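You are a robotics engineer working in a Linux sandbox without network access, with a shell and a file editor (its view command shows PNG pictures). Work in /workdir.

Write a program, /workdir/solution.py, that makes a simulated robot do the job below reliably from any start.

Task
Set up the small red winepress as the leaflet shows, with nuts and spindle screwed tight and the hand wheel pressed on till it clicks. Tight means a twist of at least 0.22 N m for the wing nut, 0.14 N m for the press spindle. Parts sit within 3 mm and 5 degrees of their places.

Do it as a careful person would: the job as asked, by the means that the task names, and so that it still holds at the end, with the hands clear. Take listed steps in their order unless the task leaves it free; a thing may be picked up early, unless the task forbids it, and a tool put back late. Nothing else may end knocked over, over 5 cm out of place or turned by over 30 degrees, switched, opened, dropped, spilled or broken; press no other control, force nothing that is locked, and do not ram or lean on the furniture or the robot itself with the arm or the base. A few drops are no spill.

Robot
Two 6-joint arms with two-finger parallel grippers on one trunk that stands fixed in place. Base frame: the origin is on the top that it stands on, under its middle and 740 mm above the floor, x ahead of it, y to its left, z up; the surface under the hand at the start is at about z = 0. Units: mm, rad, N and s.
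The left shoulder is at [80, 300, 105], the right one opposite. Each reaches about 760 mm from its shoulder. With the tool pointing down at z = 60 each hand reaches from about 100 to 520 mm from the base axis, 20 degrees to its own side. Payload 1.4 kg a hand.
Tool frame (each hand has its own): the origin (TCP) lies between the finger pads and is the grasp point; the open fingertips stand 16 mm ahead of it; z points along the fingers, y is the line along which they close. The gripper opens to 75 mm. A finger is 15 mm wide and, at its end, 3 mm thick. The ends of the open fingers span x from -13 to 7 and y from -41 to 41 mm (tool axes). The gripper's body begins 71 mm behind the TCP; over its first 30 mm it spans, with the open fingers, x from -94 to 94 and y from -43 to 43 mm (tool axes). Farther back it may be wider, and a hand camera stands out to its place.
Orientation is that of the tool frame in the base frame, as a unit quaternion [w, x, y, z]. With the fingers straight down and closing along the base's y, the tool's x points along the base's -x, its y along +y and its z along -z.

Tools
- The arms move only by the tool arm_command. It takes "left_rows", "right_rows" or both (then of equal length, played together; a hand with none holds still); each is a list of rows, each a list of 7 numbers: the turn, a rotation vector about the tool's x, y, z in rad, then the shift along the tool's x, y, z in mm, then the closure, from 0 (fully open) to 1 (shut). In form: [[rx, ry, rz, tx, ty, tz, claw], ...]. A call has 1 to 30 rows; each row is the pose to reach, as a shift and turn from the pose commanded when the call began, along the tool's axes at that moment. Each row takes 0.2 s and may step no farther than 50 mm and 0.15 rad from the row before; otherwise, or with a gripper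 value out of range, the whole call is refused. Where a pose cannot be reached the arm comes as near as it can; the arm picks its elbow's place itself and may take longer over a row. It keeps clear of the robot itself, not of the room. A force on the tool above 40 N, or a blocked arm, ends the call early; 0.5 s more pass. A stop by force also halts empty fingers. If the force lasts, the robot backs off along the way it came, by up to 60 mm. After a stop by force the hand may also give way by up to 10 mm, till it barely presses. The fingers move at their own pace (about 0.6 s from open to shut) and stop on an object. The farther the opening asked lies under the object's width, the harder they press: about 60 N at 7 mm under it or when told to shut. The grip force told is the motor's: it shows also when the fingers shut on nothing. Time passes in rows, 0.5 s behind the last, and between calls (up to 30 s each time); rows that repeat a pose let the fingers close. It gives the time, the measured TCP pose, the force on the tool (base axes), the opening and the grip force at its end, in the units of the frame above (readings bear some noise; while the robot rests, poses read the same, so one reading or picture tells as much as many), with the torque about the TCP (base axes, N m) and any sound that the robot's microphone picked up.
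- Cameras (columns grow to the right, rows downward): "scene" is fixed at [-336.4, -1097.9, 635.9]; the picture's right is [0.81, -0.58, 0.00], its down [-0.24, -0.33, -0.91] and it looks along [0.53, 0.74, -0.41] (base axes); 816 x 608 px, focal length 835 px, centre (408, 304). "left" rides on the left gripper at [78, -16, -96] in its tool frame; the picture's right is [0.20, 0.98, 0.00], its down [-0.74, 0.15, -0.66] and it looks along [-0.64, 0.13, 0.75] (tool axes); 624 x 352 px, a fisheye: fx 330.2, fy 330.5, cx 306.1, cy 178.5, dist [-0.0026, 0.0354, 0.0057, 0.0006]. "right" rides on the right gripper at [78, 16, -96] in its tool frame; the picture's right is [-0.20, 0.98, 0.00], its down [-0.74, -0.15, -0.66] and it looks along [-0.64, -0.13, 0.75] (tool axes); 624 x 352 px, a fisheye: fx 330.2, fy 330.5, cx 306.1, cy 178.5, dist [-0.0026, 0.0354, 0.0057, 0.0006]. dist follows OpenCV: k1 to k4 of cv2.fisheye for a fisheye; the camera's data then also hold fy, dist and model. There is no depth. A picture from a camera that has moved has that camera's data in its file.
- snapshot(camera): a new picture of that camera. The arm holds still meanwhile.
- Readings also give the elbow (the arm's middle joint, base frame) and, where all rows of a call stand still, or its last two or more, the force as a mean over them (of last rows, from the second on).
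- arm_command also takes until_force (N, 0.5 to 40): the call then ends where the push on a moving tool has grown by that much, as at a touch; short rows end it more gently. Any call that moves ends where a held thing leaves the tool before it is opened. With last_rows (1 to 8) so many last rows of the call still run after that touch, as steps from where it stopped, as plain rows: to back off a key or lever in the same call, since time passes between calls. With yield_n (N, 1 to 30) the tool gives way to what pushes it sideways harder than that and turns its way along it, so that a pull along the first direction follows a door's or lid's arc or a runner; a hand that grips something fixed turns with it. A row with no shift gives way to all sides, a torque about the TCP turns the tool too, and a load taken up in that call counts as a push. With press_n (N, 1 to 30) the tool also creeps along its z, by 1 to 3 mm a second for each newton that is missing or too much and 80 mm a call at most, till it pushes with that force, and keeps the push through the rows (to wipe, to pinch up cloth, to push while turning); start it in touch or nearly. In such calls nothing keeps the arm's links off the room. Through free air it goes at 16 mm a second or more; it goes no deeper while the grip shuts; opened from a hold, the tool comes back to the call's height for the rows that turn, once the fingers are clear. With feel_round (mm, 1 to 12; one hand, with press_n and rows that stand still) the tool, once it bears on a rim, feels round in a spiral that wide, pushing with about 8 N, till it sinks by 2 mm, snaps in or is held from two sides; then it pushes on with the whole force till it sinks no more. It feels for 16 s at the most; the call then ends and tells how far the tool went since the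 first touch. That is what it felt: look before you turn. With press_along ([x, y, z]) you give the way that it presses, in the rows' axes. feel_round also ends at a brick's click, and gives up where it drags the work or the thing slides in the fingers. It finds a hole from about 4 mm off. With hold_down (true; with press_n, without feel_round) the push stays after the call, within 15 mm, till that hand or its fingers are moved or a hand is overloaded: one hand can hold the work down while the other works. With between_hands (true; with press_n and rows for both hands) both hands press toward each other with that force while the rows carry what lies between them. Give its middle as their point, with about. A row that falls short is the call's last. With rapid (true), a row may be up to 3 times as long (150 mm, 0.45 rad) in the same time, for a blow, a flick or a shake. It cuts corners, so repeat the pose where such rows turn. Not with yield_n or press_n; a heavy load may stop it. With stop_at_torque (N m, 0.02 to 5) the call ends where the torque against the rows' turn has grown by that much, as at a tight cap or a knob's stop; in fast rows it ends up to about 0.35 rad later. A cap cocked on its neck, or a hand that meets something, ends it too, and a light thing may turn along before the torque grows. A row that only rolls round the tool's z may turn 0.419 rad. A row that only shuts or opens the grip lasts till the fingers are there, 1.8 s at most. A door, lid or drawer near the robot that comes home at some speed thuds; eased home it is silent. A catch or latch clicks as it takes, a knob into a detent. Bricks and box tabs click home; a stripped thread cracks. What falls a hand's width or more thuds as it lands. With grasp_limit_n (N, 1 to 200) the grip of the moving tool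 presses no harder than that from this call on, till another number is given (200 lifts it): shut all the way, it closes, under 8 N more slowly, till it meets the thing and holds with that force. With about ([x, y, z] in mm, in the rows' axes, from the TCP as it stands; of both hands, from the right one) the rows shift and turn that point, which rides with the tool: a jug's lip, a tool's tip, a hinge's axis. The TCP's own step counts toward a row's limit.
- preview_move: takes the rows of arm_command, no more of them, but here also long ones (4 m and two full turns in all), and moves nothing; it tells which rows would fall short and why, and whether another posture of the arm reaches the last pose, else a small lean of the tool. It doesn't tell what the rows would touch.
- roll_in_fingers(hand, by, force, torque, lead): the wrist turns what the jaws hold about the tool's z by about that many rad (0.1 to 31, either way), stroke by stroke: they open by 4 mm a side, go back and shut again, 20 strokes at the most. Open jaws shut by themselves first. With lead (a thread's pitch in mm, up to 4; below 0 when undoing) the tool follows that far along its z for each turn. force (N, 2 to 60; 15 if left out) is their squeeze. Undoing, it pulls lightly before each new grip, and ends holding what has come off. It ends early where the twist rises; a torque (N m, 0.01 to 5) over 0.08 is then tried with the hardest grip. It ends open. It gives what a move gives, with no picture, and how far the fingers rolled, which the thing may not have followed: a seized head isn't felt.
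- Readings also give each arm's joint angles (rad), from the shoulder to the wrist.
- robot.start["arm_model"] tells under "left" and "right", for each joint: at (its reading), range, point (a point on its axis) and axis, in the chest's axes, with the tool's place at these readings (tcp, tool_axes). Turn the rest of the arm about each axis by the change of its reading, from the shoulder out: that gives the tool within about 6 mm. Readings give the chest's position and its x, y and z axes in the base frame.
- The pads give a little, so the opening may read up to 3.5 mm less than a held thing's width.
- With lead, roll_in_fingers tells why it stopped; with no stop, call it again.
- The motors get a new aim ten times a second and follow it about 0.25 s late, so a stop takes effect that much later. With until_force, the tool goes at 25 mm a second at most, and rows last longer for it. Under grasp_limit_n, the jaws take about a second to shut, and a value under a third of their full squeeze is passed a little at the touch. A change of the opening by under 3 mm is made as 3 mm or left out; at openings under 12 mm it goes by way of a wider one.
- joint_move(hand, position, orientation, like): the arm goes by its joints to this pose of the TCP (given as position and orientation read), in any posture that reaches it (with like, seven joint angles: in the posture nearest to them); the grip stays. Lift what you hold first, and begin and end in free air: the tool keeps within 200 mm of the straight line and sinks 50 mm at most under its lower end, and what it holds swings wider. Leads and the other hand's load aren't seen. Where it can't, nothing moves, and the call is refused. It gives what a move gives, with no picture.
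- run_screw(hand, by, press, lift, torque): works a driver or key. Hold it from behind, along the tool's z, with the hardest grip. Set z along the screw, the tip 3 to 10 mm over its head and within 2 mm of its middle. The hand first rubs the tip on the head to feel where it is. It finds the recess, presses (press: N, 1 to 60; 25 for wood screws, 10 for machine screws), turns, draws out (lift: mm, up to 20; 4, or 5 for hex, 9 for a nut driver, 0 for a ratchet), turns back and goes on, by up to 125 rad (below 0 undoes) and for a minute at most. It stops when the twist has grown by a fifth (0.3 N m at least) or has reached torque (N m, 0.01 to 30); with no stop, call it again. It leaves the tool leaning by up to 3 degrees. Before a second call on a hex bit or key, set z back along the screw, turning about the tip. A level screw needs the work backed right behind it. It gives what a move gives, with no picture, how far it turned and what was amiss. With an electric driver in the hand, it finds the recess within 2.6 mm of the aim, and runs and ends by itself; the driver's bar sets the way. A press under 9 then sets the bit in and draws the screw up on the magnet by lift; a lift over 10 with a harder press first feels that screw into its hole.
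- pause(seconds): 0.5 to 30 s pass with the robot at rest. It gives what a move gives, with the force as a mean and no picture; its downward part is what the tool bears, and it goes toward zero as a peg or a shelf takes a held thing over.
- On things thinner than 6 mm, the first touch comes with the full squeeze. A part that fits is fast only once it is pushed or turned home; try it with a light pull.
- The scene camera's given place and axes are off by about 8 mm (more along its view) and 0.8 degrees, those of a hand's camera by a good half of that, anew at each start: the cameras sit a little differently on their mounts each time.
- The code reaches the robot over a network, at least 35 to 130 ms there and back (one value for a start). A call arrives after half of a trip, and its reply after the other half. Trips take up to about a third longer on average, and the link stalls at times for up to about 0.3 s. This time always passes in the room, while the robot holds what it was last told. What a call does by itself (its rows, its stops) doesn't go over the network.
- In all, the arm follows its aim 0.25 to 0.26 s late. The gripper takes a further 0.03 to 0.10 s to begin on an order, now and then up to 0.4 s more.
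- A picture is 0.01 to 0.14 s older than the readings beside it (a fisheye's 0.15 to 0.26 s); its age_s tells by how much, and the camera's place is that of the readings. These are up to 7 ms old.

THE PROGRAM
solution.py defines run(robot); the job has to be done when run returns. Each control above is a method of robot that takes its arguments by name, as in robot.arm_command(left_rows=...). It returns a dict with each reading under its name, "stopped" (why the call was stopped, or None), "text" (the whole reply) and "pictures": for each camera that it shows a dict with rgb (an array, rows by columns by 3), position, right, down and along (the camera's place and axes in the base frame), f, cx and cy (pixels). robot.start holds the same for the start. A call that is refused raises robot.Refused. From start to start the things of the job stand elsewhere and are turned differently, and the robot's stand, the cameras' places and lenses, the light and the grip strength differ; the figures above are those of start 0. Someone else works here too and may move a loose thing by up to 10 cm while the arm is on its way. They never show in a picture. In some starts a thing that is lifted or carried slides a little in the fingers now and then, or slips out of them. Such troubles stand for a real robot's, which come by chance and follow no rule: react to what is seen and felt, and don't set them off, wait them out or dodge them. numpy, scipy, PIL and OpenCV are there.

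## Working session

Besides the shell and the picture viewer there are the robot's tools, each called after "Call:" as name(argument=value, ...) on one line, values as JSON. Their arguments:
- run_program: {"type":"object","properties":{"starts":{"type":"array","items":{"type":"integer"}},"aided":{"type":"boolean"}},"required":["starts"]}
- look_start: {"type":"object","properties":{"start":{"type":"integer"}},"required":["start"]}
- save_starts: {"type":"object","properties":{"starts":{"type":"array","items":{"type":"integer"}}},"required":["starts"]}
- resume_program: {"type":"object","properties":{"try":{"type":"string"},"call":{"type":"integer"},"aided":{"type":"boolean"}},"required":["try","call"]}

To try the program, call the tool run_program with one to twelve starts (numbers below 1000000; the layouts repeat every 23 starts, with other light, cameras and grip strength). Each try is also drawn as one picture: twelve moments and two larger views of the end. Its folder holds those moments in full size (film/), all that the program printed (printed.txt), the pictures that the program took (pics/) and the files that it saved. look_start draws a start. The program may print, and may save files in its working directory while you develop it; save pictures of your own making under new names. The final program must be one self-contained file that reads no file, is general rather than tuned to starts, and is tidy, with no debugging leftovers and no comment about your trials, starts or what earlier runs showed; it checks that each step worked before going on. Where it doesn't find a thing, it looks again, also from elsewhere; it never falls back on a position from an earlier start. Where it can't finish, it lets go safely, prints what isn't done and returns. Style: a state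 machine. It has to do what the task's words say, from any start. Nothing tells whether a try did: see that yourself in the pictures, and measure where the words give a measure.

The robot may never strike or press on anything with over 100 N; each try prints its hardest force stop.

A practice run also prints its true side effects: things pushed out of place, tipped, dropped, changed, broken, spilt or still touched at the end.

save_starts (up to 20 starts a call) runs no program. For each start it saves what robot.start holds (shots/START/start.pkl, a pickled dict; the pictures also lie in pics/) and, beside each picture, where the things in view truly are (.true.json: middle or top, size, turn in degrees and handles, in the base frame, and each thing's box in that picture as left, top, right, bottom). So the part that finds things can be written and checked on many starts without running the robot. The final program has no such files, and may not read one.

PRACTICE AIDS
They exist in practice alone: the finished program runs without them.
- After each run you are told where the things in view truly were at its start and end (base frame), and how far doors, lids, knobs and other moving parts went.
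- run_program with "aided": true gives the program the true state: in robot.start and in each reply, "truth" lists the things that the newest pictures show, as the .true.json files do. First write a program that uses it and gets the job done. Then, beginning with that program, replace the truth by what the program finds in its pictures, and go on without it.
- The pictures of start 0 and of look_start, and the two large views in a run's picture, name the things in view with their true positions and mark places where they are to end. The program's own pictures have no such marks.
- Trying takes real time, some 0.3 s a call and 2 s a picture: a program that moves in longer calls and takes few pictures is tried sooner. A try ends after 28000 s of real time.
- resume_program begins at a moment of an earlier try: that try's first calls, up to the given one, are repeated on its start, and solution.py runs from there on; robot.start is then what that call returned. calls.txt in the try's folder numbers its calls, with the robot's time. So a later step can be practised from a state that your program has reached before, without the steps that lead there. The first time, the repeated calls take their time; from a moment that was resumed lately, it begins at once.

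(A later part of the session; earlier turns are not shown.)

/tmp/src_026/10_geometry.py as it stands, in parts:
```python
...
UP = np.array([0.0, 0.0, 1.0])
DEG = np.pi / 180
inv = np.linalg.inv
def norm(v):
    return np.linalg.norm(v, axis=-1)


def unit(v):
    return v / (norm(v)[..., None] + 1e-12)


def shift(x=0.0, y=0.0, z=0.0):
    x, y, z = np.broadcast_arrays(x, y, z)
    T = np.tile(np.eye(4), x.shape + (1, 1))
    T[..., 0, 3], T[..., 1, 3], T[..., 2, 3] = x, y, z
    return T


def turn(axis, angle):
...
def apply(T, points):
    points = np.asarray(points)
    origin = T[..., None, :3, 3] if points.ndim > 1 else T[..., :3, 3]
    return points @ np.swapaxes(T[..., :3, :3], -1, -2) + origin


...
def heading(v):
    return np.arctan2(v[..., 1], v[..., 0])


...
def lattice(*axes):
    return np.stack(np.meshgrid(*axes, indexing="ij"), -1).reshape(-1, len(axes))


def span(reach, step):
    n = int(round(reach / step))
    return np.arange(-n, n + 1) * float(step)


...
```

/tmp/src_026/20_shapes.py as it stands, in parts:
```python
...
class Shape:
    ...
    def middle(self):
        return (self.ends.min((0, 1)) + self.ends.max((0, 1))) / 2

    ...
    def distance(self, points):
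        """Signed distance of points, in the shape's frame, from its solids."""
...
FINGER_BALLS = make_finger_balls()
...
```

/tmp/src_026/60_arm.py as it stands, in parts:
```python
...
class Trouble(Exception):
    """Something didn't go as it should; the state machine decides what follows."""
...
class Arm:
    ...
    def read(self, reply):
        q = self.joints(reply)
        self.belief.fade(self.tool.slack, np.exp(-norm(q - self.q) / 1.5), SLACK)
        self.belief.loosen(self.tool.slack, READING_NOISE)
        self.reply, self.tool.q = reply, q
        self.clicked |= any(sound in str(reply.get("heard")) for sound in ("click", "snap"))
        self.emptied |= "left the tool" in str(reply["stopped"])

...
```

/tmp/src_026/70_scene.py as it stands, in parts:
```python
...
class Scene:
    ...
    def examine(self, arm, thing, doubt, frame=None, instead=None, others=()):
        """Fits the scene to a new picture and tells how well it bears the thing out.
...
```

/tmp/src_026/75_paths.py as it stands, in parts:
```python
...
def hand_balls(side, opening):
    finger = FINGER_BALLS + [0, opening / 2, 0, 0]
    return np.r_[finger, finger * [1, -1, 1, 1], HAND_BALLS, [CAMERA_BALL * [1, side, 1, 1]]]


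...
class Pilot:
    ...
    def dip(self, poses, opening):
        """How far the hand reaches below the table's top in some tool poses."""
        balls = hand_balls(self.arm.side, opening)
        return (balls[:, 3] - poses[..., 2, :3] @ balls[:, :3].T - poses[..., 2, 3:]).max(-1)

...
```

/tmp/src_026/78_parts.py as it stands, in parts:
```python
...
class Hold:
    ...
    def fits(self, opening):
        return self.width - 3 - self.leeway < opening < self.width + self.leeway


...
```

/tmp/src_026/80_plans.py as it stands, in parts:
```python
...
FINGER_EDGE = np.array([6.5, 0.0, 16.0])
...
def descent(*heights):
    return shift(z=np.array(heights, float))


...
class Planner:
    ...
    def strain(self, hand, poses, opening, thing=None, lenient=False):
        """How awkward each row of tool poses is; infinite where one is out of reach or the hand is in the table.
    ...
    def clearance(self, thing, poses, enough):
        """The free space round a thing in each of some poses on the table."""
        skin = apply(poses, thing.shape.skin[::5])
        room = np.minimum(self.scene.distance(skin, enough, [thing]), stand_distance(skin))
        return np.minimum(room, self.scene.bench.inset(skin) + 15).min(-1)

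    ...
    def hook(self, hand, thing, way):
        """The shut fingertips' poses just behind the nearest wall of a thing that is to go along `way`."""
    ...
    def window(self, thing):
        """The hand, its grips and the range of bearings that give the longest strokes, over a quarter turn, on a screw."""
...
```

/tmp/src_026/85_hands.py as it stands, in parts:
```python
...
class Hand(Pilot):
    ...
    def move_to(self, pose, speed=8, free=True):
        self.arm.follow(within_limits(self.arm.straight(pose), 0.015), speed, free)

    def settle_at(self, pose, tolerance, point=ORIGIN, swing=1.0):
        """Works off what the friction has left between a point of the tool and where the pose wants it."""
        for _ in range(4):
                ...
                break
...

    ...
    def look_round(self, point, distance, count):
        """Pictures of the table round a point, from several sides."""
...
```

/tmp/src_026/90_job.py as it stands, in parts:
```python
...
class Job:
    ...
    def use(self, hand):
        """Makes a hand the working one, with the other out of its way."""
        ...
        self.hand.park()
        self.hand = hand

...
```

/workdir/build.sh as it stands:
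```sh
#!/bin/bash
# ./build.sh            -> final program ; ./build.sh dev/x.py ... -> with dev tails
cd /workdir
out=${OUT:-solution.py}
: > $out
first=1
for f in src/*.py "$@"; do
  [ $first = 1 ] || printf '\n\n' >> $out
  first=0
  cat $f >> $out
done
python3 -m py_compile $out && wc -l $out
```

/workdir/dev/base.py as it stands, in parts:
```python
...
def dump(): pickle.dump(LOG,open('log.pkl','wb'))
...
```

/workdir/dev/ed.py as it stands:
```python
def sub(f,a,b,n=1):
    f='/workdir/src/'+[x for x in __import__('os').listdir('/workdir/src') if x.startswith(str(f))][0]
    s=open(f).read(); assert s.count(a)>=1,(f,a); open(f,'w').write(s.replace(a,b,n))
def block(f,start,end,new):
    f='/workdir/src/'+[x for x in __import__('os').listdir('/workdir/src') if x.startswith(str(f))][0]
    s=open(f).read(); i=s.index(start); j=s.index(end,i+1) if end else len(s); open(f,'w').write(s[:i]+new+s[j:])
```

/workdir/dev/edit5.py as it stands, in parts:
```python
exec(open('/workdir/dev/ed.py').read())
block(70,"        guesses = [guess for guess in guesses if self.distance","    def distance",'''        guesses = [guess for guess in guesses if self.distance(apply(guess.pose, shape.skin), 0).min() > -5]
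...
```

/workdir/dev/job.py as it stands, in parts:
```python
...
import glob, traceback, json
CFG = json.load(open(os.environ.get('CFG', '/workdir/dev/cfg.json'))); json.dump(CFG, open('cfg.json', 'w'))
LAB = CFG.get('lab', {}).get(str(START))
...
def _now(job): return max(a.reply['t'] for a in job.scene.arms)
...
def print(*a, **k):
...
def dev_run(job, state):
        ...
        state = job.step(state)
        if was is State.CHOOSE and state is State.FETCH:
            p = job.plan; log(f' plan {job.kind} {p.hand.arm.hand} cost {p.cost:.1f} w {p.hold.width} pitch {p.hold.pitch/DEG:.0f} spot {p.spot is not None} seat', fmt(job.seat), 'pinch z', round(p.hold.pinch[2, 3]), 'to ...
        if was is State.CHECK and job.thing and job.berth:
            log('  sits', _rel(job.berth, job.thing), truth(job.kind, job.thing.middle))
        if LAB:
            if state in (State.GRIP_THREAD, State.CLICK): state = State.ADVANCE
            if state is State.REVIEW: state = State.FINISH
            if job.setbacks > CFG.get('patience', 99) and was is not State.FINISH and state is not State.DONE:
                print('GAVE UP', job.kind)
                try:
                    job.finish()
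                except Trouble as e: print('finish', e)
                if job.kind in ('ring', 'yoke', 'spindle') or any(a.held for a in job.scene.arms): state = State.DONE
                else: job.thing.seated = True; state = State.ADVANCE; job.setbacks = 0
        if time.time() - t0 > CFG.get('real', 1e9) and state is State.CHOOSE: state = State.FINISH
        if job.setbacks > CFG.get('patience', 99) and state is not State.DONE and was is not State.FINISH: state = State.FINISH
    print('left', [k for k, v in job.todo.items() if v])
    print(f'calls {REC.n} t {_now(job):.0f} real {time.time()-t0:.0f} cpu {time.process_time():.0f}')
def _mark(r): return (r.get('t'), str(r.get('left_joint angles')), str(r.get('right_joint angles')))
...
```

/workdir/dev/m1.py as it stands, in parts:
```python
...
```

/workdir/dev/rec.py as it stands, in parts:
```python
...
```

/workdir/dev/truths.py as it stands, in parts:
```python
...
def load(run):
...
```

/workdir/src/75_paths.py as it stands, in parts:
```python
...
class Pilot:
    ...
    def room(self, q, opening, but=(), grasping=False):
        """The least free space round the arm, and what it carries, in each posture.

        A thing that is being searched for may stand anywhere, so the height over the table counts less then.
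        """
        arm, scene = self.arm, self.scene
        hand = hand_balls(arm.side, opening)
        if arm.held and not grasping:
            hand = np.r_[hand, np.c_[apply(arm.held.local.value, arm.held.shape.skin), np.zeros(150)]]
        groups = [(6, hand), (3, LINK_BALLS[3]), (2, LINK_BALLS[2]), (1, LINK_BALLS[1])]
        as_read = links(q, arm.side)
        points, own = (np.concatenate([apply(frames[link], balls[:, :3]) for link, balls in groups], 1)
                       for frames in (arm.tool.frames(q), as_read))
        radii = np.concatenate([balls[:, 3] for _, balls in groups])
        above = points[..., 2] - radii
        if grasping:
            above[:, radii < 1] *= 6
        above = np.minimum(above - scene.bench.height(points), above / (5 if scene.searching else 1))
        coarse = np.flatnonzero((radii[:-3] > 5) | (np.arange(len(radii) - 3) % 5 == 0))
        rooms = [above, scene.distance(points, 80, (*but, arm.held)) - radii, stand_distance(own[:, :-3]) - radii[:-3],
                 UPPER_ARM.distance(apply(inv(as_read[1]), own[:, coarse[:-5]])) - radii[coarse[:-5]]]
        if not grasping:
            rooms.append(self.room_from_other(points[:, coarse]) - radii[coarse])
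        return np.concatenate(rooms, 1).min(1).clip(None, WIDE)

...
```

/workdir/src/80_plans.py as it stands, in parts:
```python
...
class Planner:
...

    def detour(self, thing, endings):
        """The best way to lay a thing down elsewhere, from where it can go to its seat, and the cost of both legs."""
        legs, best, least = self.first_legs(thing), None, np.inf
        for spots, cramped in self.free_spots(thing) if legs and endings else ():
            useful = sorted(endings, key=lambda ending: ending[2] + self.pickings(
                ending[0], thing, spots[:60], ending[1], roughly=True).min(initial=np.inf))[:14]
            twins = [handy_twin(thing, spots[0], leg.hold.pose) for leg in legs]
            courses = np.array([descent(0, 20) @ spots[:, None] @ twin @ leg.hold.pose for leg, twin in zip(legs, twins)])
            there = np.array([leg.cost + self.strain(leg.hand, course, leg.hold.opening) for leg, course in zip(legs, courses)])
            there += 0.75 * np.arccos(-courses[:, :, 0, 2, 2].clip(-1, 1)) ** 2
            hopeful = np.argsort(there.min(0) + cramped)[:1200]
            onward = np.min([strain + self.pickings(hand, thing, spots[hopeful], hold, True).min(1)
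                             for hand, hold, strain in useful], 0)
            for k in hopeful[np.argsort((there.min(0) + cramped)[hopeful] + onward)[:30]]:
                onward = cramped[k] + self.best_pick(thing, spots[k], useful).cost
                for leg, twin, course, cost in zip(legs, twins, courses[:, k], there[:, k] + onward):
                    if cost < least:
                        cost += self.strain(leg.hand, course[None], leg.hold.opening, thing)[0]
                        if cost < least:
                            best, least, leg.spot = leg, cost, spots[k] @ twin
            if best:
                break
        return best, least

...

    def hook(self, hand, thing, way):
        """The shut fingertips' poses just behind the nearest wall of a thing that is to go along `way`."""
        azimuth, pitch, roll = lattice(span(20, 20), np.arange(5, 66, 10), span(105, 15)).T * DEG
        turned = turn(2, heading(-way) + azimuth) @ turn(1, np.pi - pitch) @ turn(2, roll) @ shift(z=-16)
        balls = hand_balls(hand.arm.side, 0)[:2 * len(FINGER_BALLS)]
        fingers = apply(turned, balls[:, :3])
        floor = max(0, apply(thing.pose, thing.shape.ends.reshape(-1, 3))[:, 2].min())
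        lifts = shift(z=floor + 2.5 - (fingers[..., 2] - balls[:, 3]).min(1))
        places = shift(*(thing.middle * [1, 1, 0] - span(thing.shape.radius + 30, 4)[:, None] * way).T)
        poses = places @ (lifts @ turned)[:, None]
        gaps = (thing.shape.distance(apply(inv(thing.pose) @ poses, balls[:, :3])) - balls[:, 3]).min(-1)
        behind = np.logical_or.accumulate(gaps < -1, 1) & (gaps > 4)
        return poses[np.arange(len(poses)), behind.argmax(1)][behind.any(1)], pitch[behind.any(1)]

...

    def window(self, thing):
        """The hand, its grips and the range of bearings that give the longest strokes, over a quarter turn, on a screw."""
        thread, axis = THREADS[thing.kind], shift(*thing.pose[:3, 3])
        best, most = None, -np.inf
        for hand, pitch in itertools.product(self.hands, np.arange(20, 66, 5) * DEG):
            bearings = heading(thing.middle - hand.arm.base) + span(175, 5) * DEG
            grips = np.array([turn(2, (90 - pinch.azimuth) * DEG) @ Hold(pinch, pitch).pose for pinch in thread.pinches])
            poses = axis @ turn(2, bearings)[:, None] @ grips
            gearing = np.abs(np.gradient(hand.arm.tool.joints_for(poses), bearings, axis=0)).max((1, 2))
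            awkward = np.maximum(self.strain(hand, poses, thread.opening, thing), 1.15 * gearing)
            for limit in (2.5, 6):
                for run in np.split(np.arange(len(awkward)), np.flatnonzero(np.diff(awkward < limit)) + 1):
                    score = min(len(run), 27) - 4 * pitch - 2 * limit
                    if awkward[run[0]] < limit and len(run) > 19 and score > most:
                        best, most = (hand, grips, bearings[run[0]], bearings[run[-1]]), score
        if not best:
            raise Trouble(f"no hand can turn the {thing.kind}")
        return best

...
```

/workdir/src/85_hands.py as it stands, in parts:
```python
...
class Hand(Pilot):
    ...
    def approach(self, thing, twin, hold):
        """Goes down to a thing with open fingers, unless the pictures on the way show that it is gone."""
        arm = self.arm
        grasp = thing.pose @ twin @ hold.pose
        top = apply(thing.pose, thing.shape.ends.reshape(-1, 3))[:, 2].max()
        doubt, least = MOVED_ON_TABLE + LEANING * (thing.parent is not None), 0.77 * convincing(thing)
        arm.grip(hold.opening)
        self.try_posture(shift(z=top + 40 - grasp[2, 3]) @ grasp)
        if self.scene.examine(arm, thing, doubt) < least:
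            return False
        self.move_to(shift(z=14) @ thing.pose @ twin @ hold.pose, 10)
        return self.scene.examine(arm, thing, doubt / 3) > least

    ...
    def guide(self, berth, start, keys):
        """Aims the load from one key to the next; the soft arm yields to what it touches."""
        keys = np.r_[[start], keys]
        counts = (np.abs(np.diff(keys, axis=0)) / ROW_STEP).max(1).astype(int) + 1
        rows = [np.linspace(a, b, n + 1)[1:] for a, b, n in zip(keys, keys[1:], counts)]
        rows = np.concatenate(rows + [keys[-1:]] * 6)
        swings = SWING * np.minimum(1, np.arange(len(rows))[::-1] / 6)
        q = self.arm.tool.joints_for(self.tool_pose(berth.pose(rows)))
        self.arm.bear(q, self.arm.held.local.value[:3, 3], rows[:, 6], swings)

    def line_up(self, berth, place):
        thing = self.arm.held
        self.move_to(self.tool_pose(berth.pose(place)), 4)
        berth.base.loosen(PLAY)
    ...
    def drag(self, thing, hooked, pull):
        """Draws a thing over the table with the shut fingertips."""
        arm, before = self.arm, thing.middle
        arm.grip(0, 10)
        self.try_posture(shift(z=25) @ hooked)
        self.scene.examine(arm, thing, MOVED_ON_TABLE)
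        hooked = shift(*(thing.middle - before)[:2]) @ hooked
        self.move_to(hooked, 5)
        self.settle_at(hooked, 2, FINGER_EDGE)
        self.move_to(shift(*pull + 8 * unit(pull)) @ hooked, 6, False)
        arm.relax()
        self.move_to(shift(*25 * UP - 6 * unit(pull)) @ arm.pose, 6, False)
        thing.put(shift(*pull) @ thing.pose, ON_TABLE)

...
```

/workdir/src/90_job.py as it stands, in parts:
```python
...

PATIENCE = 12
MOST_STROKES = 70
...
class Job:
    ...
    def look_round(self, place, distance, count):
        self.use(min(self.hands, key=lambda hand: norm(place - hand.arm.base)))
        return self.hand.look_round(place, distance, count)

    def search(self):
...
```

```bash
cd /workdir; export OMP_NUM_THREADS=1 OPENBLAS_NUM_THREADS=1; cat > /tmp/e1.py <<'E'
exec(open('/workdir/dev/ed.py').read())
sub(75,'''        arm, scene = self.arm, self.scene
        hand = hand_balls(arm.side, opening)
''','''        if len(q) > 200:
            return np.concatenate([self.room(part, opening, but, grasping) for part in np.array_split(q, len(q) // 100)])
        arm, scene = self.arm, self.scene
        hand = hand_balls(arm.side, opening)
''')
block(80,'    def hook(self, hand, thing, way):','    def window(self, thing):','''    def hooks(self, hand, thing, way):
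        """Poses in which the shut fingertips can move a thing along `way`, and how poor each is.

        The tips stand just behind its nearest wall or, which is less sure, bear on its top.
        """
        azimuth, pitch, roll = lattice(span(20, 20), np.arange(5, 66, 10), span(105, 15)).T * DEG
        turned = turn(2, heading(-way) + azimuth) @ turn(1, np.pi - pitch) @ turn(2, roll) @ shift(z=-16)
        balls, skin = hand_balls(hand.arm.side, 0)[:2 * len(FINGER_BALLS)], apply(thing.pose, thing.shape.skin)
        turned = shift(z=(balls[:, 3] - apply(turned, balls[:, :3])[..., 2]).max(1)) @ turned
        places = [*thing.middle[:2], max(0, skin[:, 2].min()) + 2.5] - span(thing.shape.radius + 30, 4)[:, None] * way
        fingers = (apply(inv(thing.pose) @ shift(*place) @ turned, balls[:, :3]) for place in places)
        gaps = np.array([(thing.shape.distance(points) - balls[:, 3]).min(-1) for points in fingers])
        behind = np.logical_or.accumulate(gaps < -1) & (gaps > 4)
        top = skin[np.argmax(skin[:, 2] - 0.5 * norm((skin - thing.middle)[:, :2]))]
        poses = np.r_[shift(*places[behind.argmax(0)].T) @ turned, shift(*top - 6 * UP) @ turned]
        return poses, np.r_[np.where(behind.any(0), 3 * pitch ** 2, np.inf), 2 + 6 * pitch ** 2]

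    def pulls(self, thing):
        """Shifts over the free table, with the hand for each and how handy the thing lies after it."""
        for hand, angle in itertools.product(self.hands, span(180, 20)[1:] * DEG):
            way = apply(turn(2, angle), unit((hand.arm.base - thing.middle) * [1, 1, 0]))
            shifts = np.arange(0, 131, 10)[:, None] * way
            room = self.clearance(thing, shift(*shifts.T) @ thing.pose, 30)
            reach = norm((thing.middle + shifts - hand.arm.base)[:, :2])
            free = np.minimum.accumulate(room) > min(2, room[0] - 1)
            gain = np.where(free, room / 12 - np.abs(reach - 400) / 40, -np.inf)[3:]
            yield hand, shifts[3 + gain.argmax()], gain.max()

    def drag(self, thing):
        """The hand, its pose and the shift that draw a thing to where it is easier to take; None if there is no way."""
        best, least = None, np.inf
        for hand, pull, gain in sorted(self.pulls(thing), key=lambda option: -option[2]):
            if 0.5 - gain < least:
                poses, poor = self.hooks(hand, thing, unit(pull))
                course = np.array([shift(z=25), np.eye(4), shift(*pull / 2), shift(*pull)]) @ poses[:, None]
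                costs = self.strain(hand, course, 0, thing) + poor - gain
                if costs.min() < least:
                    best, least = (hand, poses[costs.argmin()], pull), costs.min()
        return best

''')
sub(80,'''            courses = np.array([descent(0, 20) @ spots[:, None] @ twin @ leg.hold.pose for leg, twin in zip(legs, twins)])
            there = np.array([leg.cost + self.strain(leg.hand, course, leg.hold.opening) for leg, course in zip(legs, courses)])
            there += 0.75 * np.arccos(-courses[:, :, 0, 2, 2].clip(-1, 1)) ** 2
''','''            courses, there = map(np.array, zip(*(self.layings(leg, spots @ twin) for leg, twin in zip(legs, twins))))
''')
sub(80,'''    def detour(self, thing, endings):''','''    def layings(self, leg, spots):
        """The tool's courses down to some spots on the table, and the cost of a first leg that ends at each."""
        poses = spots @ leg.hold.pose
        falls = (leg.hand.dip(poses, leg.hold.opening) + 0.1).clip(0, 10)
        courses = descent(0, 20) @ (shift(z=falls) @ poses)[:, None]
        pitch = np.arccos(-poses[:, 2, 2].clip(-1, 1))
        return courses, leg.cost + self.strain(leg.hand, courses, leg.hold.opening) + 0.75 * pitch ** 2 + falls

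    def detour(self, thing, endings):''')
sub(85,'''        """Goes down to a thing with open fingers, unless the pictures on the way show that it is gone."""''','''        """Goes down to a thing with open fingers, unless a picture on the way shows its place without it."""''')
sub(85,'''        if self.scene.examine(arm, thing, doubt) < least:
            return False''','''        if 0 < self.scene.examine(arm, thing, doubt) < least:
            return False''')
sub(85,'''        return self.scene.examine(arm, thing, doubt / 3) > least''','''        return not 0 < self.scene.examine(arm, thing, doubt / 3) < least''')
sub(85,'''rows[:, 6], swings)
''','''rows[:, 6], swings)
        if not self.hold.fits(self.arm.opening):
            self.arm.emptied = True
            raise Trouble(f"the {self.arm.held.kind} was pushed out of the fingers")
''')
sub(85,'''        self.move_to(hooked, 5)
        self.settle_at(hooked, 2, FINGER_EDGE)
''','''        self.move_to(shift(z=10) @ hooked, 5)
        self.settle_at(shift(z=10) @ hooked, 2, FINGER_EDGE)
        self.move_to(hooked, 4, False)
''')
sub(90,'''        self.use(min(self.hands, key=lambda hand: norm(place - hand.arm.base)))
        return self.hand.look_round(place, distance, count)
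''','''        """Pictures of a place from the nearer hand, and from the other if that gets too few."""
        pictures = []
        for hand in sorted(self.hands, key=lambda hand: norm(place - hand.arm.base)):
            if len(pictures) < 2:
                self.use(hand)
                pictures += hand.look_round(place, distance, count)
        return pictures
''')
sub(90,'PATIENCE = 12','PATIENCE = 16')
E
python3 /tmp/e1.py; for a in "026_start120 319 nut" "026_start118 792 spindle" "026_start121 276 nut" "026_start118 602 nut"; do timeout 140 python3 dev/m1.py $a | tail -7; done
```

```text
 [ 0.34  0.94  0.  ]] [('nut', array([ 579., -472.,    8.])), ('wheel', array([ 490., -385.,    7.])), ('block', array([ 392., -467.,   17.]))] inset 99.26243537071423
None 4.512820243835449 2.674157
(<__main__.Hand object at 0x7f28d075c550>, array([[   0.21,    0.88,    0.42,  600.15],
       [   0.97,   -0.23,    0.01, -471.18],
       [   0.11,    0.41,   -0.91,   18.76],
       [   0.  ,    0.  ,    0.  ,    1.  ]]), array([-109.95,   -3.23,    0.  ])) 1.6513628959655762 12.915412
rss 136.796
 [ 0.    0.99  0.12]] [('spindle', array([ 467., -195.,   12.])), ('wheel', array([ 420., -135.,    7.])), ('plunger', array([ 298., -297.,   33.])), ('leaflet', array([ 559., -102.,  145.]))] inset 207.76341329160448
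None 3.231475353240967 2.440925
(<__main__.Hand object at 0x7f9e0d788550>, array([[   0.08,   -0.99,    0.07,  464.27],
       [  -1.  ,   -0.08,    0.05, -204.12],
       [  -0.04,   -0.08,   -1.  ,   37.16],
       [   0.  ,    0.  ,    0.  ,    1.  ]]), array([-34.83, -48.85,   0.  ])) 7.808658123016357 12.299394
rss 136.068
 [ 0.02  0.01 -1.  ]] [('nut', array([ 354., -459.,   11.])), ('spindle', array([ 299., -388.,   12.])), ('plunger', array([ 410., -370.,   33.])), ('block', array([ 389., -465.,   17.]))] inset 110.38402447840048
None 14.7799232006073 26.592336
(<__main__.Hand object at 0x7fd285d8c550>, array([[   0.01,    0.93,    0.37,  352.9 ],
       [   0.98,    0.07,   -0.2 , -455.88],
       [  -0.21,    0.37,   -0.91,   33.24],
       [   0.  ,    0.  ,    0.  ,    1.  ]]), array([-29.68,   4.34,   0.  ])) 9.618639707565308 12.994638
rss 160.424
 [-0.48 -0.78  0.4 ]] [('ring', array([473., 186.,  11.])), ('nut', array([468., 162.,  12.]))] inset 213.26411588208668
None 2.5813186168670654 2.891432
(<__main__.Hand object at 0x7fdb76a65400>, array([[ -1.  ,   0.07,   0.05, 471.65],
       [  0.05,   0.97,  -0.25, 155.67],
       [ -0.07,  -0.25,  -0.97,  34.45],
       [  0.  ,   0.  ,   0.  ,   1.  ]]), array([ 4.51, 29.66,  0.  ])) 3.036961078643799 12.997006
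rss 138.216
```

```bash
cd /workdir; export OMP_NUM_THREADS=1 OPENBLAS_NUM_THREADS=1; cat > /tmp/e1.py <<'E'
exec(open('/workdir/dev/ed.py').read())
sub(80,'+ 0.1).clip(0, 10)','+ 0.1).clip(0, 20)')
E
python3 /tmp/e1.py; timeout 140 python3 dev/m1.py 026_start121 276 nut | sed -n 5,9p | cut -c1-150; (timeout 500 python3 dev/p1.py nut 0 0,1,2,3 5 022_start14 021_start15 > /tmp/p1a.txt 2>&1 &) ; timeout 500 python3 dev/p1.py spindle 0 0 8 022_start14 021_start15 021_start4; sleep 20; cat /tmp/p1a.txt
```

```text
None 13.917643070220947 26.589401
(<__main__.Hand object at 0x7fe7f0180550>, array([[   0.01,    0.93,    0.37,  352.9 ],
       [   0.98,    0.07,   -0.2 , -455.88],
       [  -0.21,    0.37,   -0.91,   33.24],
       [   0.  ,    0.  ,    0.  ,    1.  ]]), array([-29.68,   4.34,   0.  ])) 9.000262260437012 12.995413
022_start14 spindle rest0: lw29z56p100c5(1s) lw29z56p-55c6(1s) lw29z56p60c4(1s) rw14z28p105c1>83(3s) lw14z28p100c1>83(3s) rw29z56p85c3(1s) lw29z56p-50c4(1s) lw29z56p80c3(1s)
021_start15 spindle rest0: rw29z56p-55c1>83(3s) rw29z56p-60c1>83(2s) DRAG(7s) DRAG(26s) DRAG(18s) rw14z8p130c2>83(3s) rw29z56p-35c2>83(3s) rw29z56p-40c1>83(3s)
021_start4 spindle rest0: rw29z56p60c2(1s) rw14z8p-85c0>83(4s) rw14z8p-85c0>83(4s) rw29z56p70c2(1s) rw29z56p45c3(1s) rw29z56p55c2(1s) rw29z56p75c2(1s) rw29z56p55c2(1s)
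022_start14 nut rest0: DRAG(5s) rw18z11p40c1>122(4s) rw38z15p-120c1>122(5s) rw38z15p125c1>122(4s) rw18z11p30c1>122(6s)
022_start14 nut rest1: lw38z15p50c4(1s) rw38z15p20c1>0(4s) lw38z15p45c3(2s) DRAG(15s) DRAG(4s)
022_start14 nut rest2: DRAG(4s) DRAG(4s) rw38z15p100c8(5s) DRAG(4s) DRAG(6s)
```

```bash
cd /workdir; export OMP_NUM_THREADS=1 OPENBLAS_NUM_THREADS=1; pkill -f p1.py; python3 - <<'E'
import json
c=json.load(open('/workdir/dev/cfg.json')); c['lab']={}; c['real']=8000; c['patience']=12; json.dump(c,open('/workdir/dev/cfg.json','w'))
s=open('/workdir/dev/job.py').read()
s=s.replace("print(f'calls {REC.n} t {_now(job):.0f} real {time.time()-t0:.0f} cpu {time.process_time():.0f}')","print(f'calls {REC.n} t {_now(job):.0f} real {time.time()-t0:.0f} cpu {time.process_time():.0f} rss {__import__(\"resource\").getrusage(0).ru_maxrss//1000}')")
open('/workdir/dev/job.py','w').write(s)
E
./build.sh dev/rec.py dev/keep.py dev/dbg.py dev/job.py; (timeout 500 python3 dev/fake.py 021_start15 0 0 > /tmp/f1.txt 2>&1 &); timeout 500 python3 dev/fake.py 021_start4 3 0.015 2>&1 | tail -12 | cut -c1-200; sleep 5; tail -5 /tmp/f1.txt | cut -c1-200
```

```text
3204 solution.py
INSERT: the left arm stopped short: chaos
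INSERT: the right arm stopped short: chaos
INSERT: the left arm stopped short: chaos
FETCH: the left arm stopped short: chaos
SWEEP: the left arm stopped short: chaos
SEARCH: the right arm stopped short: chaos
TIGHTEN: the right arm stopped short: chaos
RUN_DOWN: the right arm stopped short: chaos
GRIP_THREAD: the right arm stopped short: chaos
GRIP_THREAD: the right arm stopped short: chaos
| |be reco |ri |ri |pa |st |st set_ |st |st reco |st reco |st |st reco |st |st reco |st set_ |st |st sear veri swee reco |ho sear veri |ho |ho |pl |yo grip run_ grip run_ grip run_ tigh grip tigh |nu 
021_start4 left [] calls 549 rows 4947 101s
| |be |ri |pa |st |st |st |st |st |st |st |st |ho |pl set_ |yo |yo grip run_ grip run_ grip run_ tigh grip tigh |nu grip run_ grip run_ grip run_ tigh grip tigh |nu set_ sear veri veri swee veri |sp g
021_start15 left [] calls 443 rows 4001 68s
```

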